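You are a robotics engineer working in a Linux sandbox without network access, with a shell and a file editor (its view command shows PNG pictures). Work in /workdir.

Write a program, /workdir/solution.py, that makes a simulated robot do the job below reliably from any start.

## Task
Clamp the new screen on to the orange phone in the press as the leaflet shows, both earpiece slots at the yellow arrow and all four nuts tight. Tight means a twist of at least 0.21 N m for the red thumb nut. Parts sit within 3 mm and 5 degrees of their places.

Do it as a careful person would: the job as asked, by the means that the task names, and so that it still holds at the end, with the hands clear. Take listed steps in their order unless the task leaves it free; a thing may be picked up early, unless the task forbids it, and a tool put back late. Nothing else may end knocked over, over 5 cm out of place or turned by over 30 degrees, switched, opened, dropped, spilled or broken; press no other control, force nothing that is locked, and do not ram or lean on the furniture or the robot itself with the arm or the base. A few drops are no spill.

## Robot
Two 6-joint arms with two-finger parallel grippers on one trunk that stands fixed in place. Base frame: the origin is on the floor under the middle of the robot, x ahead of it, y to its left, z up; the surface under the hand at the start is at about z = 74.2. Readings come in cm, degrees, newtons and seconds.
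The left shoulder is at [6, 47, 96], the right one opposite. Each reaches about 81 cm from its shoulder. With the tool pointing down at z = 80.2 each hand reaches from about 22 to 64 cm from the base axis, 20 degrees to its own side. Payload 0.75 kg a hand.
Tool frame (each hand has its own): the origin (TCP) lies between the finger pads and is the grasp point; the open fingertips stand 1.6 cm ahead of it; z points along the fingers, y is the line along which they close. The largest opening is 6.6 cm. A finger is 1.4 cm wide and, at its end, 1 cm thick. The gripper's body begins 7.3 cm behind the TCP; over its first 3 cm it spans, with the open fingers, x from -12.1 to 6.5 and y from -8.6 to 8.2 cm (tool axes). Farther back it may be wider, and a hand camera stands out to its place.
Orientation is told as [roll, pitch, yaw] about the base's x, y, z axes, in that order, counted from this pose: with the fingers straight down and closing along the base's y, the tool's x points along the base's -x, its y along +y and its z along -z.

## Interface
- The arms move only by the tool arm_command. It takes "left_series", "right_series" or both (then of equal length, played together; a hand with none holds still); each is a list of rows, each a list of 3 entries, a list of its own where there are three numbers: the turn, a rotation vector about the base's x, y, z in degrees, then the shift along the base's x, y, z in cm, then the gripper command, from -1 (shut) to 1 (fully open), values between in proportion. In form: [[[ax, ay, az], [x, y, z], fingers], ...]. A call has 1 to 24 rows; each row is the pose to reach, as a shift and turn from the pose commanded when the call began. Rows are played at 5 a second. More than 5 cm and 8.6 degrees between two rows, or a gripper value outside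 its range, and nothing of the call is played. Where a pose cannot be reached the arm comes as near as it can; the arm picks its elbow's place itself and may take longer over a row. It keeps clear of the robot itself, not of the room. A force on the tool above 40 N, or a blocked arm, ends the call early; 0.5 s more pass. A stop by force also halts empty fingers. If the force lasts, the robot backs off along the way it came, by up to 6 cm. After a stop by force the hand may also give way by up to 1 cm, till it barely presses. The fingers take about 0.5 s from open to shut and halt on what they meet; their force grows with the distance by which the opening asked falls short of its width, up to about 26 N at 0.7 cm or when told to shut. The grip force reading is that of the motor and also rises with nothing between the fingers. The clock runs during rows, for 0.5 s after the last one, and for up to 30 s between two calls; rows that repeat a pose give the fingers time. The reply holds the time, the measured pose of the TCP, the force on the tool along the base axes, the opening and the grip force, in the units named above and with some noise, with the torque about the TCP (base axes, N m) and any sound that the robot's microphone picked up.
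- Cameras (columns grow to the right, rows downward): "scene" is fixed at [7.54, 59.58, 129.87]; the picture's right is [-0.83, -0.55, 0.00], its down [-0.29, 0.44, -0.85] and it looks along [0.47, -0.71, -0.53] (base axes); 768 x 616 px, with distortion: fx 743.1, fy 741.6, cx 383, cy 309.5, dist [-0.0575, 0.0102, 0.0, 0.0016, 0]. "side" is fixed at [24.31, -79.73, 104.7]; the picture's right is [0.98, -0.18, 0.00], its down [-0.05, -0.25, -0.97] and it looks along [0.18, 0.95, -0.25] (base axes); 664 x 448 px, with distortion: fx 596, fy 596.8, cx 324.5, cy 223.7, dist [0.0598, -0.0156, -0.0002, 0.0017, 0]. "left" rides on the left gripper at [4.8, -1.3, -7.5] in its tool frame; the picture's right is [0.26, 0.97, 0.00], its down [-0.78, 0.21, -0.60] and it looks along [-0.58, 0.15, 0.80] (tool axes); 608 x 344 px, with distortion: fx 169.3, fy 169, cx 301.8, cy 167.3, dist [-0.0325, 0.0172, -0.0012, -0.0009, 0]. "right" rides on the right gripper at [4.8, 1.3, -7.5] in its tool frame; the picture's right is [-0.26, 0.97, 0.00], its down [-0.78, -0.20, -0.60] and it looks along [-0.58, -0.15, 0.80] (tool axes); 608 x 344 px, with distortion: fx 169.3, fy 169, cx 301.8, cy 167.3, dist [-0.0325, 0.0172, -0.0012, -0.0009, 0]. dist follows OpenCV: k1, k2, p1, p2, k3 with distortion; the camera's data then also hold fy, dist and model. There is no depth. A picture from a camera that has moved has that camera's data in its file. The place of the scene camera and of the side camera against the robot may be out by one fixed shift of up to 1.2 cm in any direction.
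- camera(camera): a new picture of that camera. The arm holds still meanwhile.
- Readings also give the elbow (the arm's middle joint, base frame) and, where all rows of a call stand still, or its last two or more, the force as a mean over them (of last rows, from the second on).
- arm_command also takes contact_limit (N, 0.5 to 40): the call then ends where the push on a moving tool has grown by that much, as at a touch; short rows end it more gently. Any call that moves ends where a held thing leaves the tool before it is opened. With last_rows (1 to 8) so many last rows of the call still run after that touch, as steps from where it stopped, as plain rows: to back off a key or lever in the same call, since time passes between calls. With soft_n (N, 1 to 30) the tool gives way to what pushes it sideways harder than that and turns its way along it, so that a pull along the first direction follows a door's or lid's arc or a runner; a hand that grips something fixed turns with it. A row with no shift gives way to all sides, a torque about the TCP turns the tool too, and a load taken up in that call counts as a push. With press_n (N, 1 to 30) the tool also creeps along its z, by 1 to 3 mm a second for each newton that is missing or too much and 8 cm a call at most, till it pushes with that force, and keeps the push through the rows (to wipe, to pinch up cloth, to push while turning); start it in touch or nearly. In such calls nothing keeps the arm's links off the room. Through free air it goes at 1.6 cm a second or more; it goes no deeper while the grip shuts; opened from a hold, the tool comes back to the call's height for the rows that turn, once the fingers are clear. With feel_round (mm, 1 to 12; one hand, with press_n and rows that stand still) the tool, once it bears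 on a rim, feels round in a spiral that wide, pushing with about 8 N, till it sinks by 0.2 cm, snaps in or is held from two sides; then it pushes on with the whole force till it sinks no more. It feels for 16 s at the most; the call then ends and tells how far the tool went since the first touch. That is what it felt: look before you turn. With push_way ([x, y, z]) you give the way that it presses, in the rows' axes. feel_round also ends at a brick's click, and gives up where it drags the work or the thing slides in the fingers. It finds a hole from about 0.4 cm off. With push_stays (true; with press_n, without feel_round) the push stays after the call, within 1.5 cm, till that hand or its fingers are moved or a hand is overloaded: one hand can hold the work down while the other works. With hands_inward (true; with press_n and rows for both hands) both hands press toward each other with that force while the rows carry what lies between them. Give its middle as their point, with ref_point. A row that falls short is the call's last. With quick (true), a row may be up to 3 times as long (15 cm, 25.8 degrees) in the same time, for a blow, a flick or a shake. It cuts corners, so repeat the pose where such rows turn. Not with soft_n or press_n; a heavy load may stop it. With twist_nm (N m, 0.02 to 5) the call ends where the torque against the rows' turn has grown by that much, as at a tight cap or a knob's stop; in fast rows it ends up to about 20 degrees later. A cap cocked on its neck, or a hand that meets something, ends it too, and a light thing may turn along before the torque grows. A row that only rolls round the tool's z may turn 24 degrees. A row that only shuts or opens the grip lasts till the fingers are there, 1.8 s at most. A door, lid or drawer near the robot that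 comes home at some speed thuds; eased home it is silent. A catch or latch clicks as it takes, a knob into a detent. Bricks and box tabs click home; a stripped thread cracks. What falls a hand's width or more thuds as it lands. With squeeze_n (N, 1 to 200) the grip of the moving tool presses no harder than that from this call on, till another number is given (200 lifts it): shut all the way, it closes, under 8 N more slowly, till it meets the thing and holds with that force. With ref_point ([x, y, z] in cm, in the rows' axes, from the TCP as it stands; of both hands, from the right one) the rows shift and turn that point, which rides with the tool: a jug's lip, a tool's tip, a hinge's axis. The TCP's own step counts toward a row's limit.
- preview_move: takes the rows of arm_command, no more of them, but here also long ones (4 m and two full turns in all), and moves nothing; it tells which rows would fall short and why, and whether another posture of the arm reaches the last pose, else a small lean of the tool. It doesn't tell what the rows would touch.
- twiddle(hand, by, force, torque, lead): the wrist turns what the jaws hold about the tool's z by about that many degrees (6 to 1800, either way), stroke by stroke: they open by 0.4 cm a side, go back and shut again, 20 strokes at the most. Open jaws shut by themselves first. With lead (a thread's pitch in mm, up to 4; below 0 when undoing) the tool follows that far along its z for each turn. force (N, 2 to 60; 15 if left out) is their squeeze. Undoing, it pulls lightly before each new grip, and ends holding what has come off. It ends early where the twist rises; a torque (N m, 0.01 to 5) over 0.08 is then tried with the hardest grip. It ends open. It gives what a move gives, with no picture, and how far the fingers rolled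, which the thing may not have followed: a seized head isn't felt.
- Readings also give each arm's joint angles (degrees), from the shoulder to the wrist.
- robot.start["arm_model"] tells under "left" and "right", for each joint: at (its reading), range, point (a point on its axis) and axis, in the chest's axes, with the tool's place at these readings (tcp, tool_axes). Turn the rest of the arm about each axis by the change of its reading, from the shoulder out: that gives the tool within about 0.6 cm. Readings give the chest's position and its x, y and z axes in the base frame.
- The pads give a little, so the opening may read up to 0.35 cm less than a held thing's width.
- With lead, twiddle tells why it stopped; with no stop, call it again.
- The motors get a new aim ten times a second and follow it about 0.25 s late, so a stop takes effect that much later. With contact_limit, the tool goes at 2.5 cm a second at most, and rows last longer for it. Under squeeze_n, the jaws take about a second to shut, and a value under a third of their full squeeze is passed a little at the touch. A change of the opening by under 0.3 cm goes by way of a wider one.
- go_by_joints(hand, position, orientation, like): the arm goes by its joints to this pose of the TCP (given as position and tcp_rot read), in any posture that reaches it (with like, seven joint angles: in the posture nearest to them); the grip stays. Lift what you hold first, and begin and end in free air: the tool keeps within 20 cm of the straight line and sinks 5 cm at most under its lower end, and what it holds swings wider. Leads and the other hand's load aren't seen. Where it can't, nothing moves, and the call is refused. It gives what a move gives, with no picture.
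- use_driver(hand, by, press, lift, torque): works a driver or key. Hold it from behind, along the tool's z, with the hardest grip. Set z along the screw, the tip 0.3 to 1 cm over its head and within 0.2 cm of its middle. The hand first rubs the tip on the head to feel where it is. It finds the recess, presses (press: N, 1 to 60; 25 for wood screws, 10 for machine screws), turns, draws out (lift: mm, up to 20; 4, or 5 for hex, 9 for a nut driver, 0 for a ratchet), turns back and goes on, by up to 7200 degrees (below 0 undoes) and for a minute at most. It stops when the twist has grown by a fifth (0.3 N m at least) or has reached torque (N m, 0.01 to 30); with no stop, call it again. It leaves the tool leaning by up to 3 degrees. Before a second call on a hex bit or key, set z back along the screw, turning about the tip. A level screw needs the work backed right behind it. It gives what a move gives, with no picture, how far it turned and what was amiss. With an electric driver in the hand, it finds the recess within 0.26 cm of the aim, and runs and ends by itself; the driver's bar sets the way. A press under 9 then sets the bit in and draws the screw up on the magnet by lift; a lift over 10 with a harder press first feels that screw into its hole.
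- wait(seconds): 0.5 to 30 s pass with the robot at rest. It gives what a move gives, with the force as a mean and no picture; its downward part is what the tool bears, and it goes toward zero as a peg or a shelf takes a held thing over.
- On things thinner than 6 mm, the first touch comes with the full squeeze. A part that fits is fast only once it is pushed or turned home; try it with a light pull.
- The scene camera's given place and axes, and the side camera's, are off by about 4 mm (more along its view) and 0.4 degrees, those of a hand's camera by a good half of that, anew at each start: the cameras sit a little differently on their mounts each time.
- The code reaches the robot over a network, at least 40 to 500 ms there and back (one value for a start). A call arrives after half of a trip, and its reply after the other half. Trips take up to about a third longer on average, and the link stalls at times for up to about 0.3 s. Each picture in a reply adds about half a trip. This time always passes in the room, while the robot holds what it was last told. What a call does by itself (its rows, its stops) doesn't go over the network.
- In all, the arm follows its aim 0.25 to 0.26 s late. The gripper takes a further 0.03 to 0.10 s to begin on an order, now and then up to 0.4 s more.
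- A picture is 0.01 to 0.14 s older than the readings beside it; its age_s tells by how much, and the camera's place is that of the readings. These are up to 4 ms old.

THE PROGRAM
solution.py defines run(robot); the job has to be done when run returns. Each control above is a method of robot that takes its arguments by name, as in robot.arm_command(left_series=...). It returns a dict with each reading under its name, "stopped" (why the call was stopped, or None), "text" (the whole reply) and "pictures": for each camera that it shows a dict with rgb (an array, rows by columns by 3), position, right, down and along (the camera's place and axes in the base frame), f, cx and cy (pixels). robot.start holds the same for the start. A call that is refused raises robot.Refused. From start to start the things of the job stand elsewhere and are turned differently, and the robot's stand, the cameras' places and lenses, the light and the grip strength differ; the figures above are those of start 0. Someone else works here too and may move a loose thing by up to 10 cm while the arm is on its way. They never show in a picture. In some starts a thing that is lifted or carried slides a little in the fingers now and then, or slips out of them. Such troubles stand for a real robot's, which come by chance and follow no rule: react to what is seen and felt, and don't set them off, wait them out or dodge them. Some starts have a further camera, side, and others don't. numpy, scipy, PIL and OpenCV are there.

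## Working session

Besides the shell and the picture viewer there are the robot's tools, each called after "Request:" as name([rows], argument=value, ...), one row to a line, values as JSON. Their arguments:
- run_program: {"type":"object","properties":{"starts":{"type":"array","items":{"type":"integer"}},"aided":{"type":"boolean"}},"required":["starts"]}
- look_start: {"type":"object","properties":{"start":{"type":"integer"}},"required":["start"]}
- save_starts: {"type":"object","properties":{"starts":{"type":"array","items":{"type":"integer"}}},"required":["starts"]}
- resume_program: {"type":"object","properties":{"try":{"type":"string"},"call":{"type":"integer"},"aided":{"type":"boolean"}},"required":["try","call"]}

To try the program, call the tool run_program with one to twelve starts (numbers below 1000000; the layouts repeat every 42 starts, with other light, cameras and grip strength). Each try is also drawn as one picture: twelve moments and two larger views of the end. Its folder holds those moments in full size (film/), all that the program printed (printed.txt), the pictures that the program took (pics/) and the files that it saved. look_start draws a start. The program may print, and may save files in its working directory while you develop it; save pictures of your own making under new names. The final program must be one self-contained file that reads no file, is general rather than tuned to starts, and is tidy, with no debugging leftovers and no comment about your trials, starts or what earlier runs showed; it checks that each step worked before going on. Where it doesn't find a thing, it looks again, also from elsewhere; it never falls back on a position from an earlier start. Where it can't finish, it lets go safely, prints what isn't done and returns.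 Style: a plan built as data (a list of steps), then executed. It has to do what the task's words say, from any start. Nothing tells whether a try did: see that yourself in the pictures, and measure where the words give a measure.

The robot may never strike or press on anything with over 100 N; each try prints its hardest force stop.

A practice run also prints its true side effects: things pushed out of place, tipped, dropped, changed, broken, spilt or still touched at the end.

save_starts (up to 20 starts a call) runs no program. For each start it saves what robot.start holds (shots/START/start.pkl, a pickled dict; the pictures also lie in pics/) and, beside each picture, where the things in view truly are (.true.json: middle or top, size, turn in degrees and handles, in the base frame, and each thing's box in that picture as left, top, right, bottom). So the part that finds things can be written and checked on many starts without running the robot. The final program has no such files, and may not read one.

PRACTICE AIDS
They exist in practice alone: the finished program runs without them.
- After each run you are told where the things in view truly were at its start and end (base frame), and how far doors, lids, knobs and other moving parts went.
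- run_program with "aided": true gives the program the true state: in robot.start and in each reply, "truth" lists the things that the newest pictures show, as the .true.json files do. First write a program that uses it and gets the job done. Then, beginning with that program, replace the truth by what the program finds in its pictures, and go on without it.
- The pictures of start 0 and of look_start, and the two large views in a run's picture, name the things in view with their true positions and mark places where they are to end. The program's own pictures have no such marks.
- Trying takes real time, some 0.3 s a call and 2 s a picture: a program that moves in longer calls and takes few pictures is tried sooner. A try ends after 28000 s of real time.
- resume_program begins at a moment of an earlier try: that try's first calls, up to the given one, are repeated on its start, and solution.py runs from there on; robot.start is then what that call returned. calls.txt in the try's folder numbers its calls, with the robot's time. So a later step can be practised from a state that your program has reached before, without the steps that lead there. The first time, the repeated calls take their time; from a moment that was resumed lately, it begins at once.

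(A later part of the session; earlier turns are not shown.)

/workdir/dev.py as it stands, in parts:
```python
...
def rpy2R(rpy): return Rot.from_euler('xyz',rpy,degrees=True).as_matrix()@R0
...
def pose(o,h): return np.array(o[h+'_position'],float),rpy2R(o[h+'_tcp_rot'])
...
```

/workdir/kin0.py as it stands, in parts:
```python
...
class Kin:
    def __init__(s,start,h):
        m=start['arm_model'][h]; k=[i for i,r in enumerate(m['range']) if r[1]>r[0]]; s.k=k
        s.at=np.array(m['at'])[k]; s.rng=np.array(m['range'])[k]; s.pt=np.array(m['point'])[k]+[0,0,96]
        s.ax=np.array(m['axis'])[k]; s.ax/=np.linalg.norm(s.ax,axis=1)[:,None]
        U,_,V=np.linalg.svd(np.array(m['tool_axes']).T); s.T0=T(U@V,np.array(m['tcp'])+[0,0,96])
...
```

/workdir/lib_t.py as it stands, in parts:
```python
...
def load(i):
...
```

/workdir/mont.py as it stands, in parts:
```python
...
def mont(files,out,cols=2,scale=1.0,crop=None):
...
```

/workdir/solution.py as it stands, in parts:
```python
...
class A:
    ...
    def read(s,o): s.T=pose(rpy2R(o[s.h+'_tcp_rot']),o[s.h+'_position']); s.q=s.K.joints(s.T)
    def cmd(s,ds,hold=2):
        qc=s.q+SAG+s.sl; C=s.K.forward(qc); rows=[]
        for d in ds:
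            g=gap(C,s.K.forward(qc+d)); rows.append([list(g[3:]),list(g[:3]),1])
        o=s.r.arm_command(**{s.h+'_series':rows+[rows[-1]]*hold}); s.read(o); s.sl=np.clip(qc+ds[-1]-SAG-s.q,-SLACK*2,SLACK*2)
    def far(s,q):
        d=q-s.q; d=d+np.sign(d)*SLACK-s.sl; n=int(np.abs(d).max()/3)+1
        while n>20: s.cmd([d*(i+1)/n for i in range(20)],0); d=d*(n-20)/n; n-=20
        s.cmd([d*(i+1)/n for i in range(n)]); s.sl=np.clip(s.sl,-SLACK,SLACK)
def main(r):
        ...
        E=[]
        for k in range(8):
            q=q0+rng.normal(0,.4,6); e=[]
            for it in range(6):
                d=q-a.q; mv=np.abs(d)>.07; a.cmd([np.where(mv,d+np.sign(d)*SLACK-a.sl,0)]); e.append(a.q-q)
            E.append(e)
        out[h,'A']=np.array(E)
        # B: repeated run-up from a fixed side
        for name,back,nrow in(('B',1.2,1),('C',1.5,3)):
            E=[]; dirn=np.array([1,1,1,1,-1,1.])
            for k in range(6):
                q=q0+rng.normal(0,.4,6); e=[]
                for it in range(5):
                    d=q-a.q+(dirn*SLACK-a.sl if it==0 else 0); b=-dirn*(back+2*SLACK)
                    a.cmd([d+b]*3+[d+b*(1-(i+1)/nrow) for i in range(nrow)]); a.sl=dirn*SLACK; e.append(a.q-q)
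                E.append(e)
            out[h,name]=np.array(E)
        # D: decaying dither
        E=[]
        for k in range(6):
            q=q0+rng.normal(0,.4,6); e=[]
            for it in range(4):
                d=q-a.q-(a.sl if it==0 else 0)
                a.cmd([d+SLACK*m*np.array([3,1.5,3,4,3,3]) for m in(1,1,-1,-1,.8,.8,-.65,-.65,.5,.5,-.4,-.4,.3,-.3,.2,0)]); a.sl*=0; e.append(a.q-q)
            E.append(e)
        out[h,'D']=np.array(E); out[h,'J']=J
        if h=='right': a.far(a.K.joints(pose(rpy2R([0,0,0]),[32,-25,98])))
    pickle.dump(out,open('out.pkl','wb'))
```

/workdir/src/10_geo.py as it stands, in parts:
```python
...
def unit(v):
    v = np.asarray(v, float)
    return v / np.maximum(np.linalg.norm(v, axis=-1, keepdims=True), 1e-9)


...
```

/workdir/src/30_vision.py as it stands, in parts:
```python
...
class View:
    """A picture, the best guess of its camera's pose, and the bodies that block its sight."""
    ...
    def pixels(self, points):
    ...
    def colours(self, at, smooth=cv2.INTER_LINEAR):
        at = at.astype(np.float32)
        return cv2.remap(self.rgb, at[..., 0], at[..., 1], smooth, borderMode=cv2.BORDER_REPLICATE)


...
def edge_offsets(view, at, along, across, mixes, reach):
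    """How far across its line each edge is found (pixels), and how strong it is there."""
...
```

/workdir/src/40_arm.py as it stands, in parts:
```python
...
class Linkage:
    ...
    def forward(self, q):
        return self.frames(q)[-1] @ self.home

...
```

```bash
cd /workdir; cat src/*.py
```

```text
import cv2
import numpy as np
from scipy.optimize import least_squares
from scipy.spatial import ConvexHull
from scipy.spatial.transform import Rotation

# Lengths are in cm, angles in degrees, forces in N.  A pose is a 4x4 matrix.

# ---------------------------------------------------------------- geometry

UP = np.array([0.0, 0.0, 1.0])
DOWN_TOOL = np.diag([-1.0, 1.0, -1.0])


def turn(vector):
    return cv2.Rodrigues(np.radians(np.asarray(vector, float)))[0]


def turn_vector(matrix):
    return Rotation.from_matrix(matrix).as_rotvec(degrees=True)


def pose(rot=None, at=(0, 0, 0)):
    m = np.eye(4)
    if rot is not None:
        m[:3, :3] = rot
    m[:3, 3] = at
    return m


def flat(x, y, z, yaw):
    return pose(turn([0, 0, yaw]), (x, y, z))


def inv(m):
    return pose(m[:3, :3].T, -m[:3, :3].T @ m[:3, 3])


def carry(m, points):
    return np.asarray(points, float) @ m[:3, :3].T + m[:3, 3]


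def nudged(m, step):
    """The pose shifted by step[:3] and turned about its own origin by step[3:] (outer axes)."""
    return pose(turn(step[3:]) @ m[:3, :3], m[:3, 3] + step[:3])


def gap(a, b):
    """The step that nudges pose a to pose b."""
    return np.r_[b[:3, 3] - a[:3, 3], turn_vector(b[:3, :3] @ a[:3, :3].T)]


def raised(m, height):
    return pose(m[:3, :3], m[:3, 3] + height * UP)


def yaw_of(m):
    return np.degrees(np.arctan2(m[1, 0], m[0, 0]))


def tilt_of(m):
    return np.degrees(np.arccos(min(1.0, abs(m[2, 2]))))


def wrap(angle, period=360.0):
    return (angle + period / 2) % period - period / 2


def unit(v):
    v = np.asarray(v, float)
    return v / np.maximum(np.linalg.norm(v, axis=-1, keepdims=True), 1e-9)


def squared_up(matrix):
    u, _, vt = np.linalg.svd(matrix)
    return u @ vt


def box(x0, x1, y0, y1, radius=0.0):
    """Counter-clockwise outline of a rectangle, with round corners if a radius is given."""
    corners = [(x1, y1, 0), (x0, y1, 90), (x0, y0, 180), (x1, y0, 270)]
    if not radius:
        return np.array([c[:2] for c in corners], float)
    points = []
    for x, y, start in corners:
        middle = np.radians(start + 45)
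        centre = np.array([x, y]) - radius * np.sign([np.cos(middle), np.sin(middle)])
        angles = np.radians(start + np.array([0, 30, 60, 90]))
        points += list(centre + radius * np.c_[np.cos(angles), np.sin(angles)])
    return np.array(points)


def ring(x, y, radius, count=16):
    angles = np.arange(count) * 2 * np.pi / count
    return np.c_[x + radius * np.cos(angles), y + radius * np.sin(angles)]


def prism(outline, bottom, top):
    return np.vstack([np.c_[outline, np.full(len(outline), z)] for z in (bottom, top)])


class Solid:
    """A convex body."""

    def __init__(self, corners):
        self.corners = np.asarray(corners, float)
        self.planes = np.unique(ConvexHull(self.corners).equations.round(5), axis=0)

    def hides(self, eye, points):
        """Which points lie behind the body, seen from the eye (all in the body's frame)."""
        start = self.planes[:, :3] @ eye + self.planes[:, 3]
        rate = (points - eye) @ self.planes[:, :3].T
        at = -start / np.where(np.abs(rate) < 1e-9, 1e-9, rate)
        enter = np.where(rate < 0, at, 0).max(1)
        leave = np.where(rate >= 0, at, 0.995).min(1)
        return enter < np.minimum(leave, 0.995)

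    def clearance(self, points):
        return (points @ self.planes[:, :3].T + self.planes[:, 3]).max(1)

# ------------------------------------------------------------------- parts
# Each part has its origin in the middle of its underside and its x along its length,
# toward the earpiece slot (on the press: toward the arrow).

TABLE = 74.2
BRIGHT = np.array([1, 1, 1]) / 3
REDDER = np.array([1.0, 0, 0])
WARMER = np.array([0.6, 0, -0.6])
RUDDIER = np.array([0.7, -0.35, -0.35])


class Outline:
    """A closed line in a level plane, across which a mix of the colours falls outward.

    With a bottom it is the silhouette of an upright prism."""

    def __init__(self, corners, top, mix, bottom=None, spacing=0.3, weight=1.0):
        points, normals = [], []
        for a, b in zip(corners, np.roll(corners, -1, 0)):
            length = np.linalg.norm(b - a)
            along = (b - a) / length
            trim = 0.12 if length > 0.7 else 0.0
            count = max(1, round((length - 2 * trim) / spacing))
            for s in trim + (np.arange(count) + 0.5) / count * (length - 2 * trim):
                points.append([*(a + s * along), top])
                normals.append([along[1], -along[0], 0])
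        self.points, self.normals = np.array(points), np.array(normals)
        self.corners, self.mix, self.bottom, self.weight = corners, mix, bottom, weight

    def seen_from(self, eye):
        points, normals = self.points.copy(), self.normals
        ways = np.cross(UP, normals)
        if self.bottom is not None:
            top = points[0, 2]
            points[((eye - points) * normals).sum(1) > 0, 2] = self.bottom
            rungs = int((top - self.bottom) / 0.3) - 1
            if rungs > 2 and (points[:, 2] < top).any():
                rays = self.corners - eye[:2]
                ahead = rays.mean(0)
                angles = np.arctan2(rays @ [-ahead[1], ahead[0]], rays @ ahead)
                for k, sign in ((angles.argmax(), 1), (angles.argmin(), -1)):
                    heights = np.linspace(self.bottom + 0.2, top - 0.2, rungs)
                    points = np.vstack([points, np.c_[np.tile(self.corners[k], (rungs, 1)), heights]])
                    normals = np.vstack([normals, np.tile(sign * unit([-rays[k, 1], rays[k, 0], 0]), (rungs, 1))])
                    ways = np.vstack([ways, np.tile(UP, (rungs, 1))])
        return points, normals, np.tile(self.mix, (len(points), 1)), np.full(len(points), self.weight), ways


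class Post:
    """The two flanks of an upright cylinder."""

    def __init__(self, x, y, radius, bottom, top, mix, count=6):
        self.points = np.c_[np.tile([x, y], (count, 1)), np.linspace(bottom, top, count)]
        self.radius, self.mix = radius, mix

    def seen_from(self, eye):
        side = unit(np.cross(UP, eye - self.points))
        normals = np.vstack([side, -side])
        count = len(normals)
        return (np.tile(self.points, (2, 1)) + self.radius * normals, normals,
                np.tile(self.mix, (count, 1)), np.ones(count), np.tile(UP, (count, 1)))


class Part:
    def __init__(self, name, outlines, solids, period=360.0, screens=()):
        self.name, self.outlines, self.solids = name, outlines, solids
        self.period = period    # the least turn after which it looks the same; 0 if it is round
        self.screens = screens  # bodies that hide its own outlines

    def edges(self, eye):
        """Points, outward normals, colour mixes, weights and directions of the edges that the eye sees."""
        columns = [np.concatenate(c) for c in zip(*(o.seen_from(eye) for o in self.outlines))]
        seen = np.ones(len(columns[0]), bool)
        for solid in self.screens:
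            seen &= ~solid.hides(eye, columns[0])
        return [c[seen] for c in columns]


DECK = 1.7
STUDS = np.array([(x, y) for x in (5.05, -5.05) for y in (4.45, -4.45)])
STUD_TOP = 4.7
STUD_SOLIDS = [Solid(prism(ring(x, y, 0.38, 8), DECK, STUD_TOP)) for x, y in STUDS]
BRACKETS = [Solid(prism(box(*sorted((sx * x0, sx * 6.75)), *sorted((sy * y0, sy * 3.45))), DECK, 2.45))
            for sx in (1, -1) for sy in (1, -1) for x0, y0 in ((5.15, 2.95), (6.25, 1.85))]
PRESS_RIM = Outline(box(-8.6, 8.6, -5.98, 5.98), DECK, REDDER)
ARROW = Outline(np.array([(8.54, 0), (7.08, 1.645), (7.08, -1.645)]), DECK, WARMER, spacing=0.15)
PAD = Outline(box(-6.065, 6.065, -2.73, 2.73), DECK + 0.135, -BRIGHT)
POSTS = [Post(x, y, 0.387, DECK + 0.3, DECK + 1.3, -BRIGHT) for x, y in STUDS]
PRESS = Part('press', [PRESS_RIM, ARROW, PAD] + POSTS,
             [Solid(prism(box(-8.6, 8.6, -6, 6), 0, DECK))] + STUD_SOLIDS,
             screens=STUD_SOLIDS + BRACKETS)

# ------------------------------------------------------------------ vision

MOUNT = {hand: pose(squared_up(np.array([[-0.2555 * s, -0.7755, -0.5775],
                                         [0.967, -0.205 * s, -0.153 * s],
                                         [0.0, -0.5975, 0.802]])), (4.8, 1.3 * s, -7.5))
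         for hand, s in (('right', 1), ('left', -1))}
FINGER_TIP = Solid([(x, y, 1.8) for x in (0.9, -0.5) for y in (-0.12, 0.45)]
                   + [(x, y, -3) for x in (2.25, -1.7) for y in (-0.12, 1.9)])
FINGER_ROOT = Solid([(x, y, z) for y in (-0.12, 2.5)
                     for x, z in ((2.25, -3), (-1.7, -3), (2.95, -4.2), (2.95, -5.2), (2.2, -6.5), (-1.9, -6.5))])


def finger_solids(opening):
    """The fingers' bodies with their places in the tool's frame."""
    places = [pose(np.diag([1.0, s, 1.0]), (0, s * opening / 2, 0)) for s in (1, -1)]
    return [(solid, place) for place in places for solid in (FINGER_TIP, FINGER_ROOT)]


class View:
    """A picture, the best guess of its camera's pose, and the bodies that block its sight."""

    def __init__(self, picture):
        self.rgb = picture['rgb'].astype(np.float32)
        self.focal = np.array([picture['f'], picture.get('fy', picture['f'])])
        self.centre = np.array([picture['cx'], picture['cy']])
        self.dist = picture.get('dist', np.zeros(5))
        axes = squared_up(np.c_[picture['right'], picture['down'], picture['along']])
        self.told = pose(axes, picture['position'])
        self.pose = self.told
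        self.blocks = []  # (solid, its pose in the camera's frame)

    def pixels(self, points):
        local = carry(inv(self.pose), points)
        depth = np.maximum(local[..., 2], 0.05)
        x, y = np.clip(local[..., 0] / depth, -3, 3), np.clip(local[..., 1] / depth, -3, 3)
        k1, k2, p1, p2, k3 = self.dist
        r = x * x + y * y
        scale = 1 + r * (k1 + r * (k2 + r * k3))
        bent = np.stack([x * scale + 2 * p1 * x * y + p2 * (r + 2 * x * x),
                         y * scale + p1 * (r + 2 * y * y) + 2 * p2 * x * y], -1)
        return bent * self.focal + self.centre

    def sees(self, points, also=()):
        """Which points are in the picture and hidden by nothing; also: more (solid, world pose)."""
        at = self.pixels(points)
        local = carry(inv(self.pose), points)
        seen = (local[:, 2] > 1) & (at > 3).all(1) & (at < np.array(self.rgb.shape[1::-1]) - 4).all(1)
        for solid, place in self.blocks:
            back = inv(place)
            seen[seen] = ~solid.hides(back[:3, 3], carry(back, local[seen]))
        for solid, place in also:
            back = inv(place)
            seen[seen] = ~solid.hides(carry(back, self.pose[:3, 3]), carry(back, points[seen]))
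        return seen

    def colours(self, at, smooth=cv2.INTER_LINEAR):
        at = at.astype(np.float32)
        return cv2.remap(self.rgb, at[..., 0], at[..., 1], smooth, borderMode=cv2.BORDER_REPLICATE)


def scan(view, part, centre, reach, yaws, cell=0.25, keep=3):
    """The likeliest level poses of a part within reach of a point, as (score, pose)."""
    span = int(np.ceil(reach / cell))
    margin = int(np.ceil(max(np.linalg.norm(o.points[:, :2], axis=1).max() for o in part.outlines) / cell)) + 2
    steps = np.arange(-span - margin, span + margin + 1) * cell
    grid = np.stack([*np.meshgrid(steps, steps), np.zeros((len(steps),) * 2)], -1) + centre
    slopes, maps = {}, {}

    def edge_map(level, mix, sector):
        if level not in slopes:
            points = grid + level * 0.2 * UP
            image = cv2.GaussianBlur(view.colours(view.pixels(points)), (0, 0), 0.6)
            coarse = points[::2, ::2]
            seen = view.sees(coarse.reshape(-1, 3)).reshape(coarse.shape[:2]).astype(np.uint8)
            seen = cv2.erode(cv2.resize(seen, image.shape[:2], interpolation=cv2.INTER_NEAREST), np.ones((3, 3)))
            slopes[level] = (*np.gradient(image, axis=(1, 0)), seen > 0)
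        if (level, mix, sector) not in maps:
            across, along, seen = slopes[level]
            gx, gy = across @ np.float32(mix), along @ np.float32(mix)
            c, s = np.cos(sector * np.pi / 12), np.sin(sector * np.pi / 12)
            fall = -(gx * c + gy * s) - np.abs(gy * c - gx * s)
            score = cv2.dilate(np.clip(fall / 9, 0, 1).astype(np.float32), np.ones((2, 2)))
            score = np.where(seen, cv2.blur(score, (2, 2), anchor=(0, 0)), np.float32(0.3))
            maps[level, mix, sector] = score
        return maps[level, mix, sector]

    size = 2 * span + 1
    scores = np.zeros((len(yaws), size, size), np.float32)
    for total, yaw in zip(scores, yaws):
        place = flat(*centre, yaw)
        points, normals, mixes, weights, _ = part.edges(carry(inv(place), view.pose[:3, 3]))
        every = 2 if len(points) > 150 else 1
        points, normals = points[::every] @ place[:3, :3].T, normals[::every] @ place[:3, :3].T
        sectors = np.round(np.arctan2(normals[:, 1], normals[:, 0]) * 12 / np.pi).astype(int) % 24
        cells = np.round(points[:, :2] / cell).astype(int) + margin
        weights = weights[::every] / weights[::every].sum()
        for (i, j), z, mix, sector, weight in zip(cells, points[:, 2], mixes[::every], sectors, weights):
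            total += np.float32(weight) * edge_map(round(z / 0.2), tuple(mix), sector)[j:j + size, i:i + size]
    found = []
    for _ in range(keep):
        k, j, i = np.unravel_index(scores.argmax(), scores.shape)
        found.append((float(scores[k, j, i]),
                      flat(centre[0] + (i - span) * cell, centre[1] + (j - span) * cell, centre[2], yaws[k])))
        alike = np.abs(wrap(np.asarray(yaws) - yaws[k], part.period or 360)) < 25
        scores[alike, max(0, j - 4):j + 5, max(0, i - 4):i + 5] = 0
    return found


class Fit:
    """A part's pose in a view, how well its edges bear it out, and what they tell (information)."""

    def __init__(self, place, match, count, information):
        self.place, self.match, self.count, self.information = place, match, count, information


def edge_offsets(view, at, along, across, mixes, reach):
    """How far across its line each edge is found (pixels), and how strong it is there."""
    steps = np.arange(-reach - 1.5, reach + 1.6, 0.5)
    line = at[:, None] + across[:, None] * steps[:, None]
    profile = sum((view.colours(line + shift * along[:, None], cv2.INTER_CUBIC) * mixes[:, None]).sum(2)
                  for shift in (-1, 0, 1)) / 3
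    fall, steps = profile[:, :-4] - profile[:, 4:], steps[2:-2]
    rows = np.arange(len(at))
    peak = (fall[:, 1:-1] >= fall[:, :-2]) & (fall[:, 1:-1] >= fall[:, 2:])
    merit = np.minimum(fall, 25 + 0.15 * fall) * np.exp(-0.5 * (steps / (1.2 * reach)) ** 2)
    best = np.argmax(np.where(peak, merit[:, 1:-1], -1e3), 1) + 1
    before, top, after = fall[rows, best - 1], fall[rows, best], fall[rows, best + 1]
    fine = np.clip(0.5 * (before - after) / np.minimum(before - 2 * top + after, -1e-6), -1, 1)
    return steps[best] + 0.5 * fine, np.where(peak[rows, best - 1], top, 0)


def fit_edges(view, part, start, expected, spread, reaches=(6, 4, 2.5, 2, 1.5), also=()):
    """Fit a part's pose to the edges, under a prior of the given mean and covariance."""
    place, firmness = start, np.linalg.inv(spread)
    for reach in reaches:
        edges = part.edges(carry(inv(place), view.pose[:3, 3]))
        seen = view.sees(carry(place, edges[0]), also)
        if seen.sum() < 8:
            return Fit(place, 0.0, 0, np.zeros((6, 6)))
        points, normals, mixes, weights, ways = (column[seen] for column in edges)
        at = view.pixels(carry(place, points))
        along = unit(view.pixels(carry(place, points + 0.02 * ways)) - at)
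        across = np.c_[along[:, 1], -along[:, 0]]
        across *= np.sign(((view.pixels(carry(place, points + 0.02 * normals)) - at) * across).sum(1))[:, None]
        offsets, strength = edge_offsets(view, at, along, across, mixes, reach)
        goal = at + across * offsets[:, None]
        trust = weights * np.clip((strength - 4) / 12, 0, 1)

        def misses(m):
            return ((view.pixels(carry(m, points)) - goal) * across).sum(1)

        base = misses(place)
        slope = np.stack([(misses(nudged(place, 0.01 * e)) - base) / 0.01 for e in np.eye(6)], 1)
        off, step = gap(expected, place), np.zeros(6)
        for scale in np.geomspace(reach, max(0.35, reach / 5), 6):
            weight = trust / (1 + ((base + slope @ step) / scale) ** 2) ** 2 / max(0.7, scale) ** 2
            information = slope.T @ (slope * weight[:, None])
            step = -np.linalg.solve(information + firmness, slope.T @ (weight * base) + firmness @ off)
        place = nudged(place, step)
    good = (np.abs(misses(place)) < 0.8) & (strength > 6)
    return Fit(place, weights[good].sum() / weights.sum(), int(good.sum()), information)


def lever(point, pivot):
    """Maps a nudge about the pivot to the nudge of something that lies at the point."""
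    m = np.eye(6)
    m[:3, 3:] = np.radians(np.cross(np.eye(3), point - pivot).T)
    return m

# -------------------------------------------------------------------- arms

SLACK = np.array([0.2, 0.88, 0.28, 0.25, 0.28, 0.3])  # half the dead band of each joint
SAG = np.array([0.0, -1.3, -0.35, 0.0, 0.0, 0.0])     # command less reading in the middle of it


class Linkage:
    """Kinematics of one arm: waist, shoulder, elbow and a three-joint wrist."""

    def __init__(self, model, chest):
        live = [i for i, (low, high) in enumerate(model['range']) if high > low]
        self.live = live
        self.limits = np.array(model['range'])[live]
        self.points = np.array(model['point'])[live] + chest
        self.axes = unit(np.array(model['axis'])[live])
        self.home = pose(squared_up(np.array(model['tool_axes']).T), model['tcp'] + chest)
        frames = self.frames(-np.array(model['at'])[live])
        self.points = np.array([carry(f, p) for f, p in zip(frames, self.points)])
        self.axes = np.array([f[:3, :3] @ a for f, a in zip(frames, self.axes)])
        self.home = frames[-1] @ self.home
        self.shoulder, elbow, wrist = self.points[[1, 2, 4]]
        self.ahead = unit(np.cross(self.axes[1], UP))
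        self.upper, self.fore = np.linalg.norm(elbow - self.shoulder), np.linalg.norm(wrist - elbow)
        self.rest = [np.arctan2(v[2], v @ self.ahead) for v in (elbow - self.shoulder, wrist - elbow)]
        self.length = np.linalg.norm(self.home[:3, 3] - wrist)

    def frames(self, q):
        m, frames = np.eye(4), []
        for axis, point, angle in zip(self.axes, self.points, q):
            rot = turn(axis * angle)
            m = m @ pose(rot, point - rot @ point)
            frames.append(m)
        return frames

    def forward(self, q):
        return self.frames(q)[-1] @ self.home

    def jacobian(self, q):
        """Nudge of the tool (cm, degrees) for each degree of each joint."""
        frames = self.frames(q)
        tip = carry(frames[-1], self.home[:3, 3])
        axes = np.array([f[:3, :3] @ a for f, a in zip(frames, self.axes)])
        points = np.array([carry(f, p) for f, p in zip(frames, self.points)])
        return np.vstack([np.radians(np.cross(axes, tip - points)).T, axes.T])

    def inverse(self, tools):
        """Joint angles (elbow up) for a stack of tool poses, and the reach to spare (cm)."""
        wrist = tools[:, :3, 3] - self.length * tools[:, :3, 2] - self.shoulder
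        out, height = np.hypot(wrist[:, 0], wrist[:, 1]), wrist[:, 2]
        heading = np.arctan2(wrist[:, 1], wrist[:, 0])
        span = np.clip(np.hypot(out, height), 10, self.upper + self.fore - 1e-3)
        slant = np.arctan2(height, out)
        upper = slant + np.arccos((span ** 2 + self.upper ** 2 - self.fore ** 2) / (2 * span * self.upper))
        fore = slant - np.arccos((span ** 2 + self.fore ** 2 - self.upper ** 2) / (2 * span * self.fore))
        waist = heading - np.arctan2(self.ahead[1], self.ahead[0])
        pitch = self.rest[1] - fore
        arm = Rotation.from_rotvec(waist[:, None] * UP) * Rotation.from_rotvec(pitch[:, None] * self.axes[1])
        frame = squared_up(np.c_[self.axes[3], self.axes[4], np.cross(self.axes[3], self.axes[4])])
        m = frame.T @ arm.inv().as_matrix() @ tools[:, :3, :3] @ self.home[:3, :3].T @ frame
        q = np.degrees(np.c_[waist * self.axes[0, 2], self.rest[0] - upper, pitch - self.rest[0] + upper,
                             np.arctan2(m[:, 1, 0], -m[:, 2, 0]), np.arccos(np.clip(m[:, 0, 0], -1, 1)),
                             np.arctan2(m[:, 0, 1], m[:, 0, 2]) * np.sign(self.axes[5] @ self.axes[3])])
        return q, self.reach(height) - out

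    def reach(self, height):
        """How far out the wrist can be held at this height above the shoulder."""
        lowest = self.rest[0] - np.radians(self.limits[1, 1])
        drop = np.minimum(self.upper * np.sin(lowest) - height, self.fore)
        at_stop = self.upper * np.cos(lowest) + np.sqrt(self.fore ** 2 - np.maximum(drop, 0) ** 2)
        return np.minimum(at_stop, np.sqrt(np.maximum((self.upper + self.fore - 0.35) ** 2 - height ** 2, 0)))

    def joints(self, tool):
        """Joint angles for one tool pose, made exact for the model's slightly skew axes."""
        q = self.inverse(tool[None])[0][0]
        for _ in range(2):
            slope = self.jacobian(q)
            q = q + np.clip(np.linalg.solve(slope.T @ slope + 1e-4 * np.eye(6),
                                            slope.T @ gap(self.forward(q), tool)), -2, 2)
        return q
```

```bash
cd /workdir; cat load.py dev.py mont.py lib_t.py
```

```text
import glob
for _f in sorted(glob.glob('/workdir/src/*.py')): exec(compile(open(_f).read(),_f,'exec'))
import pickle
np.set_printoptions(suppress=True,linewidth=200)
def overlay(view,items,scale=3,crop=None,also=()):
    a=cv2.resize(view.rgb[...,::-1].astype(np.uint8),None,fx=scale,fy=scale,interpolation=cv2.INTER_CUBIC); U=[]
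    for part,M in items:
        P=carry(M,part.edges(carry(inv(M),view.pose[:3,3]))[0]); u=view.pixels(P); U.append(u)
        for x,s in zip(u,view.sees(P,also)):
            if np.abs(x).max()<5000: cv2.circle(a,tuple(((x+.5)*scale*16-8).astype(int)),16,(0,255,0) if s else (255,0,255),-1,shift=4)
    if crop:
        c=(np.clip(np.vstack(U),0,view.rgb.shape[1::-1]).mean(0)*scale).astype(int); x0=max(0,min(c[0]-crop[0]//2,a.shape[1]-crop[0])); y0=max(0,min(c[1]-crop[1]//2,a.shape[0]-crop[1])); a=a[y0:y0+crop[1],x0:x0+crop[0]]
    return a
"""Development helpers (not part of the final program)."""
import numpy as np, pickle, os
from scipy.spatial.transform import Rotation as Rot
R0=np.diag([-1.,1,-1])
def rpy2R(rpy): return Rot.from_euler('xyz',rpy,degrees=True).as_matrix()@R0
def R2rpy(R): return Rot.from_matrix(R@R0).as_euler('xyz',degrees=True)
def rv(v): return Rot.from_rotvec(np.array(v,float),degrees=True).as_matrix()
def torv(R): return Rot.from_matrix(R).as_rotvec(degrees=True)
class Rec:
    def __init__(s,robot):
        s.r=robot; s.log=[('start',{},robot.start)]; s.last=robot.start; s.start=robot.start; s.Refused=robot.Refused
    def __getattr__(s,n):
        f=getattr(s.r,n)
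        def g(**k):
            o=f(**k); s.log.append((n,k,o))
            if isinstance(o,dict) and 'left_position' in o: s.last=o
            return o
        return g
    def save(s,n='log.pkl'): pickle.dump(s.log,open(n,'wb'))
def pose(o,h): return np.array(o[h+'_position'],float),rpy2R(o[h+'_tcp_rot'])
def rel(r,h,dp,dr=(0,0,0),g=1,step=3.,hold=0,**k):
    dp=np.array(dp,float);dr=np.array(dr,float)
    n=int(max(1,np.ceil(np.linalg.norm(dp)/step),np.ceil(np.linalg.norm(dr)/8.)))
    m=int(np.ceil(n/(24-hold))); n=int(np.ceil(n/m))
    for _ in range(m):
        rows=[[list(dr/m*(i+1)/n),list(dp/m*(i+1)/n),g] for i in range(n)]
        o=r.arm_command(**{h+'_series':rows+[rows[-1]]*hold},**k)
    return o
def go(r,h,p,R,g=1,it=1,**k):
    for _ in range(it):
        p0,Ra=pose(r.last,h)
        o=rel(r,h,np.array(p)-p0,torv(R@Ra.T),g,**k)
        p1,R1=pose(o,h)
        print(h,'go',np.round(p,1),'err',np.round(p1-p,2),np.round(torv(R1@R.T),1),'F',o[h+'_contact_force'],o['stopped'],np.round(o[h+'_joint angles']))
    return o
def th(o,n): return [t for t in o['truth'] if t['name']==n]
import cv2,numpy as np,sys
def mont(files,out,cols=2,scale=1.0,crop=None):
    ims=[]
    for f in files:
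        a=cv2.imread(f) if isinstance(f,str) else f
        if crop: a=a[crop[1]:crop[3],crop[0]:crop[2]]
        a=cv2.resize(a,None,fx=scale,fy=scale,interpolation=cv2.INTER_CUBIC if scale>1 else cv2.INTER_AREA)
        if isinstance(f,str): cv2.putText(a,f.split('/')[-1][:-4],(4,16),0,0.5,(0,0,255),1)
        ims.append(a)
    H=max(a.shape[0] for a in ims);W=max(a.shape[1] for a in ims)
    ims=[cv2.copyMakeBorder(a,0,H-a.shape[0],0,W-a.shape[1],0) for a in ims]
    while len(ims)%cols: ims.append(ims[0]*0)
    cv2.imwrite(out,np.vstack([np.hstack(ims[i:i+cols]) for i in range(0,len(ims),cols)]))
import pickle,json
def load(i):
    s=pickle.load(open(f'/workdir/shots/{i}/start.pkl','rb'))
    th={}
    for c in s['pictures']:
        for t in json.load(open(f'/workdir/shots/{i}/pics/000_{c}.true.json'))['things']:
            k=(t['name'],tuple(t.get('centre',t.get('top',[]))))
            if k not in th: th[k]=t
    return s,list(th.values())
```

```bash
cd /workdir; python - <<'E'
s=open('solution.py').read()
s=s.replace("""        for d in ds:
            g=gap(C,s.K.forward(qc+d)); rows.append([list(g[3:]),list(g[:3]),1])
""","""        prev=np.zeros(6)
        for d in ds:
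            g=gap(s.K.forward(qc+prev),s.K.forward(qc+d)); n=int(max(np.linalg.norm(g[:3])/4.5,np.linalg.norm(g[3:])/8))+1
            for i in range(n):
                g=gap(C,s.K.forward(qc+prev+(d-prev)*(i+1)/n)); rows.append([list(g[3:]),list(g[:3]),1])
            prev=d
        rows=rows[-(24-hold):]
""").replace("(('B',1.2,1),('C',1.5,3))","(('B',.5,1),('C',.8,3))").replace("int(np.abs(d).max()/3)+1","int(np.abs(d).max()/2)+1")
s=s.replace("for m in(1,1,-1,-1,.8,.8,-.65,-.65,.5,.5,-.4,-.4,.3,-.3,.2,0)","for m in(1,1,-1,-1,.8,.8,-.65,-.65,.5,.5,-.4,-.4,.3,-.3,.2,0)")
open('solution.py','w').write(s)
E
```

```text
(no output)
```

Request:
run_program(starts=[13])

```text
start 13: the program ran to its end; ended at 653 s after 271 calls; force stops 0; side effects: none; picture: runs/010_start13/film.png
truly, at the start (base frame, cm): screen press middle [42.3, 0.9, 76.5], turned -91.0 degrees; orange phone middle [41.3, 23.4, 74.6], turned -122.0 degrees; new phone screen middle [58.4, 21.0, 75.6], turned 98.0 degrees; clear press plate middle [57.0, 0.5, 76.0], turned -85.0 degrees; red thumb nut middle [37.9, -12.8, 75.0], turned 107.0 degrees; red thumb nut middle [35.0, -23.9, 75.0], turned -52.0 degrees; red thumb nut middle [55.0, -18.7, 75.0], turned -122.0 degrees; red thumb nut middle [50.4, -24.9, 75.0], turned -14.0 degrees; screen rest middle [58.4, 21.0, 74.8], turned -82.0 degrees; new port board middle [39.0, 47.0, 75.6], turned 0.0 degrees; yellow cloth middle [33.2, -49.7, 75.8]; board rest middle [39.0, 47.0, 74.8], turned -90.0 degrees
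truly, at the end (base frame, cm): screen press middle [42.3, 0.9, 76.5], turned -91.0 degrees; orange phone middle [41.3, 23.4, 74.6], turned -122.0 degrees; new phone screen middle [58.4, 21.0, 75.6], turned 98.0 degrees; clear press plate middle [57.0, 0.5, 76.0], turned -85.0 degrees; red thumb nut middle [37.9, -12.8, 75.0], turned 107.0 degrees; red thumb nut middle [35.0, -23.9, 75.0], turned -52.0 degrees; red thumb nut middle [55.0, -18.7, 75.0], turned -122.0 degrees; red thumb nut middle [50.4, -24.9, 75.0], turned -14.0 degrees; screen rest middle [58.4, 21.0, 74.8], turned -82.0 degrees; press leaflet middle [74.9, 4.0, 87.3], turned -90.0 degrees; yellow cloth middle [33.2, -49.7, 75.8]; blue tray middle [55.5, -50.5, 75.5], turned -90.0 degrees; screen carton middle [75.0, 35.0, 77.0], turned -88.0 degrees
```

```bash
cd /workdir; python - <<'E'
import pickle,numpy as np
np.set_printoptions(suppress=True,linewidth=200,precision=2)
o=pickle.load(open('runs/010_start13/out.pkl','rb'))
for h in('right','left'):
    J=o[h,'J']
    for n in 'ABCD':
        E=o[h,n]
        print(h,n)
        for it in range(E.shape[1]):
            X=E[:,it]@J.T
            print('  it',it,'joint rms',np.sqrt((E[:,it]**2).mean(0)),'xy mm',np.hypot(X[:,0],X[:,1])*10,'z',np.sqrt((X[:,2]**2).mean())*10)
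E
```

```text
right A
  it 0 joint rms [0.23 0.33 0.45 0.21 0.41 0.24] xy mm [2.88 1.21 1.04 2.11 1.37 4.85 3.23 3.1 ] z 3.170186289699051
  it 1 joint rms [0.06 0.34 0.23 0.23 0.34 0.19] xy mm [0.98 0.69 0.59 1.63 1.04 0.92 2.14 0.91] z 3.23001962371172
  it 2 joint rms [0.07 0.29 0.26 0.18 0.29 0.12] xy mm [0.88 1.85 0.18 1.52 0.88 1.21 0.51 1.36] z 2.6072622558345366
  it 3 joint rms [0.05 0.23 0.26 0.14 0.28 0.22] xy mm [0.79 0.93 0.32 0.6  0.66 1.21 0.37 1.68] z 2.2319559226450503
  it 4 joint rms [0.05 0.15 0.28 0.14 0.34 0.23] xy mm [0.84 0.53 1.69 0.56 0.49 0.21 0.37 1.19] z 2.1741075004895896
  it 5 joint rms [0.04 0.18 0.3  0.18 0.3  0.17] xy mm [0.75 0.5  0.62 0.46 1.05 0.11 0.37 1.56] z 2.3884198389091087
right B
  it 0 joint rms [0.15 0.28 0.21 0.19 0.16 0.19] xy mm [4.   1.21 0.14 0.87 0.63 1.04] z 2.7129120384707073
  it 1 joint rms [0.09 0.25 0.42 0.14 0.28 0.21] xy mm [0.2  0.45 0.98 0.82 0.5  1.19] z 1.5981276994301554
  it 2 joint rms [0.07 0.17 0.55 0.16 0.38 0.13] xy mm [0.85 1.03 1.38 0.93 0.73 0.91] z 2.143603550238056
  it 3 joint rms [0.07 0.25 0.55 0.15 0.4  0.16] xy mm [0.69 0.82 0.17 1.14 0.66 0.58] z 0.4817959355957222
  it 4 joint rms [0.1  0.23 0.39 0.17 0.24 0.19] xy mm [0.69 0.26 0.87 0.74 0.81 0.82] z 0.5649468242212516
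right C
  it 0 joint rms [0.05 0.25 0.38 0.05 0.36 0.23] xy mm [1.3  0.72 0.48 0.87 0.32 0.77] z 2.2869207208787716
  it 1 joint rms [0.1  0.21 0.25 0.18 0.21 0.22] xy mm [0.84 0.73 1.6  1.73 0.58 0.46] z 1.2794668759109014
  it 2 joint rms [0.09 0.3  0.42 0.19 0.34 0.28] xy mm [0.83 1.09 0.79 0.43 0.38 1.51] z 2.024648930942055
  it 3 joint rms [0.07 0.16 0.24 0.09 0.19 0.14] xy mm [0.5  0.17 0.29 1.27 1.05 0.96] z 1.897463431685415
  it 4 joint rms [0.06 0.18 0.22 0.1  0.16 0.21] xy mm [0.71 0.35 0.57 0.44 0.87 0.43] z 1.9558476443405093
right D
  it 0 joint rms [0.1  0.18 0.47 0.12 0.43 0.11] xy mm [2.39 1.12 0.63 0.89 1.17 0.91] z 2.593065606335915
  it 1 joint rms [0.08 0.2  0.57 0.14 0.51 0.13] xy mm [0.87 0.6  0.87 0.83 1.45 0.82] z 2.893989720512646
  it 2 joint rms [0.03 0.22 0.58 0.07 0.46 0.11] xy mm [0.85 1.38 0.04 0.56 0.54 0.29] z 1.8393291850539928
  it 3 joint rms [0.07 0.1  0.14 0.11 0.19 0.22] xy mm [0.22 1.01 0.59 0.6  0.97 0.66] z 0.9745713181739677
left A
  it 0 joint rms [0.18 0.64 0.33 0.21 0.22 0.22] xy mm [1.75 1.69 2.   3.11 4.32 3.02 2.41 0.8 ] z 6.961207026676687
  it 1 joint rms [0.08 0.59 0.33 0.15 0.22 0.27] xy mm [0.24 1.41 1.5  2.85 2.44 2.3  1.78 1.44] z 6.412070902634834
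  it 2 joint rms [0.08 0.53 0.18 0.31 0.1  0.34] xy mm [0.86 0.13 1.07 2.89 2.63 1.77 1.76 0.89] z 6.024088030014122
  it 3 joint rms [0.05 0.48 0.16 0.12 0.1  0.19] xy mm [1.23 0.31 0.99 2.25 1.99 1.59 1.21 3.05] z 5.836071230071371
  it 4 joint rms [0.07 0.46 0.16 0.2  0.25 0.18] xy mm [1.09 0.89 1.06 1.44 0.15 1.37 1.44 1.26] z 5.035716276997595
  it 5 joint rms [0.11 0.41 0.15 0.24 0.17 0.34] xy mm [2.42 1.22 0.99 2.3  1.36 1.15 1.52 1.34] z 5.00220216083504
left B
  it 0 joint rms [0.14 0.29 0.2  0.16 0.2  0.28] xy mm [3.07 0.95 0.62 0.77 0.74 1.08] z 3.0800275525710252
  it 1 joint rms [0.1  0.16 0.28 0.19 0.3  0.23] xy mm [0.65 0.42 1.11 1.13 1.2  1.11] z 1.5547860351015292
  it 2 joint rms [0.12 0.16 0.33 0.21 0.3  0.33] xy mm [1.91 0.47 0.45 1.45 2.3  0.52] z 1.1925305266653716
  it 3 joint rms [0.13 0.17 0.18 0.22 0.16 0.35] xy mm [0.31 0.43 0.7  1.17 1.55 1.73] z 1.3335703300317112
  it 4 joint rms [0.09 0.11 0.27 0.19 0.23 0.43] xy mm [1.61 1.1  1.23 1.51 0.8  0.77] z 0.7280274362117845
left C
  it 0 joint rms [0.12 0.13 0.33 0.29 0.35 0.45] xy mm [1.23 0.59 0.76 0.69 0.67 0.31] z 0.7497178213506374
  it 1 joint rms [0.09 0.16 0.21 0.2  0.24 0.36] xy mm [0.84 0.87 0.3  0.64 0.65 0.71] z 0.8121087867065185
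  it 2 joint rms [0.07 0.16 0.3  0.27 0.26 0.2 ] xy mm [1.7  0.61 0.63 0.44 0.71 0.5 ] z 0.7480395903193153
  it 3 joint rms [0.11 0.14 0.23 0.26 0.18 0.36] xy mm [0.3  1.12 1.46 0.98 0.48 0.92] z 0.5017790774409893
  it 4 joint rms [0.14 0.13 0.37 0.35 0.36 0.51] xy mm [0.85 1.68 1.36 0.69 0.46 0.94] z 0.5836548006190528
left D
  it 0 joint rms [0.13 0.13 0.22 0.15 0.27 0.29] xy mm [4.   1.51 0.35 0.53 0.82 1.37] z 1.8696614874424666
  it 1 joint rms [0.09 0.11 0.28 0.1  0.15 0.2 ] xy mm [1.22 1.74 1.77 0.41 2.31 0.24] z 2.215311277479714
  it 2 joint rms [0.06 0.16 0.3  0.15 0.17 0.24] xy mm [0.48 2.01 1.66 0.82 2.74 0.96] z 2.495975058062031
  it 3 joint rms [0.06 0.19 0.23 0.1  0.18 0.19] xy mm [1.23 2.14 0.57 1.14 0.57 2.04] z 2.323507305717288
```

```bash
cd /workdir; cat > t1.py <<'E'
from load import *
from lib_t import load
from dev import rpy2R
from mont import mont
import collections
names=collections.Counter(); ims=[]; Ms=[]
for i in range(46):
    s,T=load(i)
    for t in T: names[t['name']]+=1
    h='left'; v=View(s['pictures'][h]); tool=pose(rpy2R(s[h+'_tcp_rot']),s[h+'_position'])
    M=inv(tool)@v.told; Ms.append(gap(MOUNT[h],M)); v.pose=MOUNT[h]
    y,x=np.meshgrid(np.arange(-7,7,.02),np.arange(-3,4,.02)); P=np.stack([x,y,0*x+1.6],-1)
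    ims.append(v.colours(v.pixels(P)))
print(names); print(np.round(np.std(Ms,0),3),np.round(np.mean(Ms,0),3))
print([t for t in T][:3])
ims=np.array(ims)[...,::-1]
mont([ims.mean(0).astype(np.uint8),np.clip(ims.std(0)*4,0,255).astype(np.uint8),ims[0].astype(np.uint8),ims[7].astype(np.uint8)],'v/a.png',2)
E
python t1.py
```

```text
Counter({'red thumb nut': 184, 'screen press': 46, 'orange phone': 46, 'new phone screen': 46, 'clear press plate': 46, 'screen rest': 43, 'new port board': 34, 'board rest': 26, 'yellow cloth': 20, 'press leaflet': 11, 'yellow scrap tray': 9, 'screen carton': 3, 'blue tray': 3, 'burnt port board': 2})
[0.071 0.075 0.019 0.06  0.054 0.048] [-0.041  0.046 -0.092  0.02   0.036 -0.01 ]
[{'name': 'screen press', 'centre': [46.1, 0.1, 76.5], 'size': [17.2, 12.0, 4.7], 'yaw': -85.0, 'tilt': 0, 'foot_top_z': [74.2, 78.9], 'box': [263, 323, 385, 427]}, {'name': 'orange phone', 'centre': [46.2, 23.6, 74.6], 'size': [12.4, 5.8, 0.8], 'yaw': -19.0, 'tilt': 0, 'foot_top_z': [74.2, 75.0], 'box': [226, 271, 297, 304]}, {'name': 'new phone screen', 'centre': [60.0, 23.8, 75.6], 'size': [12.4, 5.8, 0.5], 'yaw': 90.0, 'tilt': 0, 'foot_top_z': [75.4, 75.9], 'box': [298, 232, 356, 280]}]
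```

View /workdir/v/a.png

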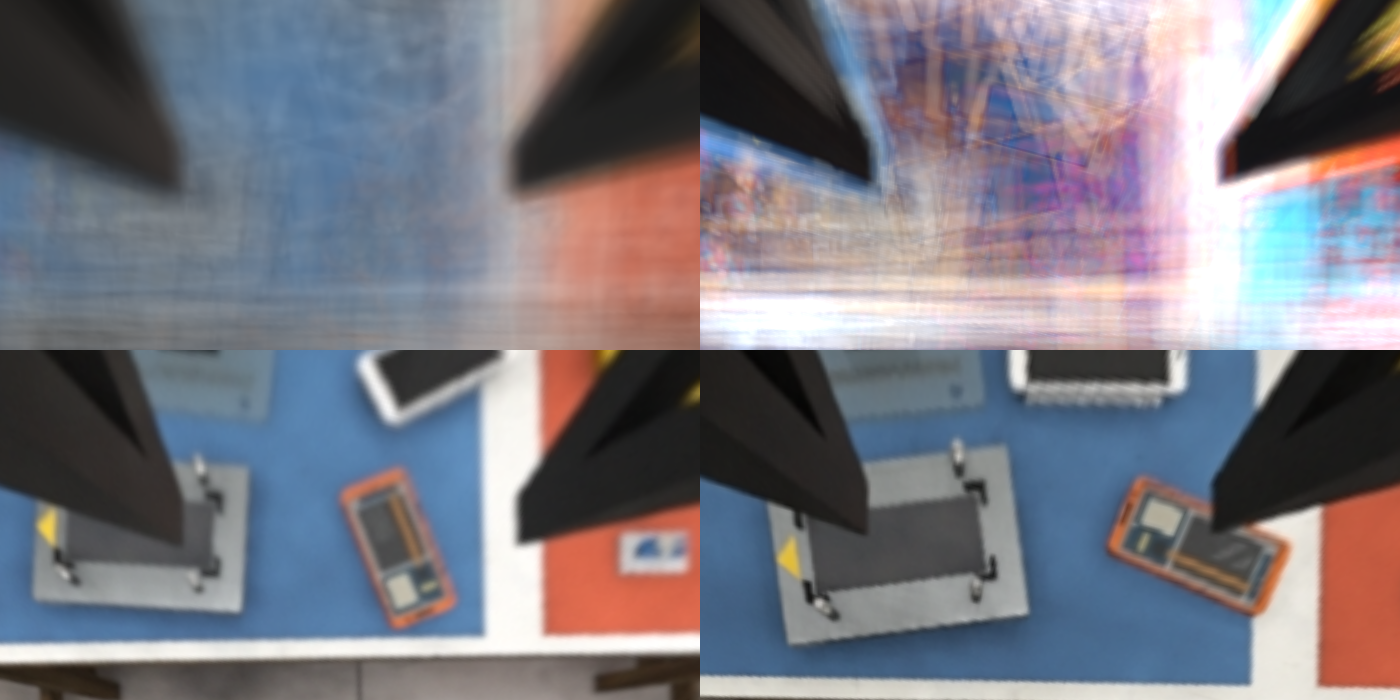

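```bash
cd /workdir; cat > t2.py <<'E'
from load import *
from lib_t import load
from mont import mont
V=[]
for i in range(46):
    s,T=load(i)
    for h in('left','right'):
        v=View(s['pictures'][h]); v.pose=MOUNT[h]; V.append((v,s[h+'_width'],h))
print(s['arm_model']['left']['range'], np.round([w for _,w,_ in V][:10],2))
Z=np.array([-1,1.6,1.6,-1.])
def verts(p): return np.array([[p[0],0,-1],[p[1],0,1.6],[p[2],0,1.6],[p[3],p[4],1.6],[p[5],p[6],-1]])
SEG=[(0,1,10),(1,2,3),(3,4,10)]
def pts(p,w):
    c=verts(p); P=[];W=[]
    for s in(1,-1):
        for a,b,n in SEG:
            t=(np.arange(n)+1)/(n+1); P.append((c[a]+t[:,None]*(c[b]-c[a])+[0,w/2,0])*[1,s,1]); W.append(np.tile(unit(c[b]-c[a])*[1,s,1],(n,1)))
    return np.vstack(P),np.vstack(W)
p=np.array([-.3,.1,.85,.85,.1,1.6,1.]); t=np.zeros((len(V),3))
for it,reach in enumerate((7,5,4,3,2,2,1.5,1.5)):
    D=[]
    for k,(v,w,h) in enumerate(V):
        P,W=pts(p,w); P=P+t[k]; at=v.pixels(P); al=unit(v.pixels(P+.02*W)-at); ac=np.c_[al[:,1],-al[:,0]]
        ins=v.pixels(np.c_[np.full(len(P),.8),np.sign(P[:,1])*(w/2+.25),np.full(len(P),.3)]+t[k]); ac*=np.sign(((at-ins)*ac).sum(1))[:,None]
        o,st=edge_offsets(v,at,al,ac,np.tile(-BRIGHT,(len(P),1)),reach); D.append((at+ac*o[:,None],ac,np.clip((st-4)/12,0,1)))
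    def res(k,p,tk):
        g,ac,wt=D[k]; return ((V[k][0].pixels(pts(p,V[k][1])[0]+tk)-g)*ac).sum(1)*wt
    for k in range(len(V)): t[k]=least_squares(lambda x:np.r_[res(k,p,x),x/.6],t[k],loss='cauchy',f_scale=max(.4,reach/4)).x
    t-=t.mean(0)
    p=least_squares(lambda x:np.concatenate([res(k,x,t[k]) for k in range(len(V))]+[[(x[3]-x[2])*30]]),p,loss='cauchy',f_scale=max(.4,reach/4)).x
    R=np.array([res(k,p,t[k]) for k in range(len(V))])
    print(np.round(p,3),np.round(t.std(0),3),np.round(np.median(np.abs(R)),3))
print(np.round(np.median(R[::2],0),2)); print(np.round(np.median(R[1::2],0),2)); print(t[::2].mean(0),np.abs(t).max(0))
ims=[]
for k in(0,1,14,15):
    v,w,h=V[k]; a=cv2.resize(v.rgb[...,::-1].astype(np.uint8),None,fx=4,fy=4,interpolation=cv2.INTER_CUBIC)
    for u in v.pixels(pts(p,w)[0]+t[k]): cv2.circle(a,tuple(((u+.5)*4).astype(int)),1,(0,255,0),-1)
    ims.append(a[480:860,700:1700])
mont(ims,'v/a.png',2,.8)
E
python t2.py
```

```text
[[-175.0, 175.0], [-104.0, 70.0], [0.0, 0.0], [2.0, 178.0], [-175.0, 175.0], [-105.0, 126.0], [-175.0, 175.0]] [6.6  6.63 6.61 6.58 6.57 6.62 6.6  6.59 6.58 6.6 ]
[-0.532 -0.068  0.848  0.857  0.332  1.414  1.428] [0.164 0.147 0.234] 0.431
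[-0.553 -0.077  0.874  0.874  0.229  1.42   1.279] [0.178 0.146 0.256] 0.349
[-0.554 -0.074  0.888  0.888  0.186  1.427  1.257] [0.176 0.147 0.255] 0.334
[-0.554 -0.074  0.893  0.893  0.171  1.431  1.243] [0.175 0.147 0.255] 0.334
[-0.552 -0.075  0.894  0.894  0.17   1.434  1.232] [0.175 0.147 0.254] 0.323
[-0.552 -0.075  0.894  0.894  0.168  1.436  1.227] [0.175 0.147 0.254] 0.323
[-0.551 -0.078  0.894  0.894  0.169  1.436  1.225] [0.174 0.148 0.255] 0.31
[-0.551 -0.077  0.895  0.895  0.168  1.436  1.224] [0.174 0.148 0.255] 0.311
[-0.8  -0.71 -0.63 -0.56 -0.51 -0.44 -0.39 -0.3  -0.25 -0.2   0.   -0.    0.02  0.23  0.15  0.11  0.1   0.15  0.15  0.12  0.16  0.15  0.13  1.26  1.31  1.18  1.03  0.88  0.77  0.59  0.48  0.32  0.16
  0.14  0.03  0.08 -0.2  -0.18 -0.2  -0.22 -0.25 -0.21 -0.21 -0.23 -0.23 -0.18]
[ 0.28  0.13  0.01 -0.13 -0.37 -0.5  -0.63 -0.71 -0.88 -1.   -1.07 -1.1  -1.01  0.2   0.19  0.24  0.24  0.2   0.22  0.25  0.24  0.15  0.25  0.02  0.15  0.27  0.31  0.41  0.5   0.52  0.58  0.65  0.66
  0.87  0.85  0.83 -0.13 -0.11 -0.12 -0.12 -0.15 -0.1  -0.11 -0.11 -0.1  -0.09]
[ 0.0213748  -0.06903108  0.00383926] [0.45656258 0.34185941 0.82628275]
```

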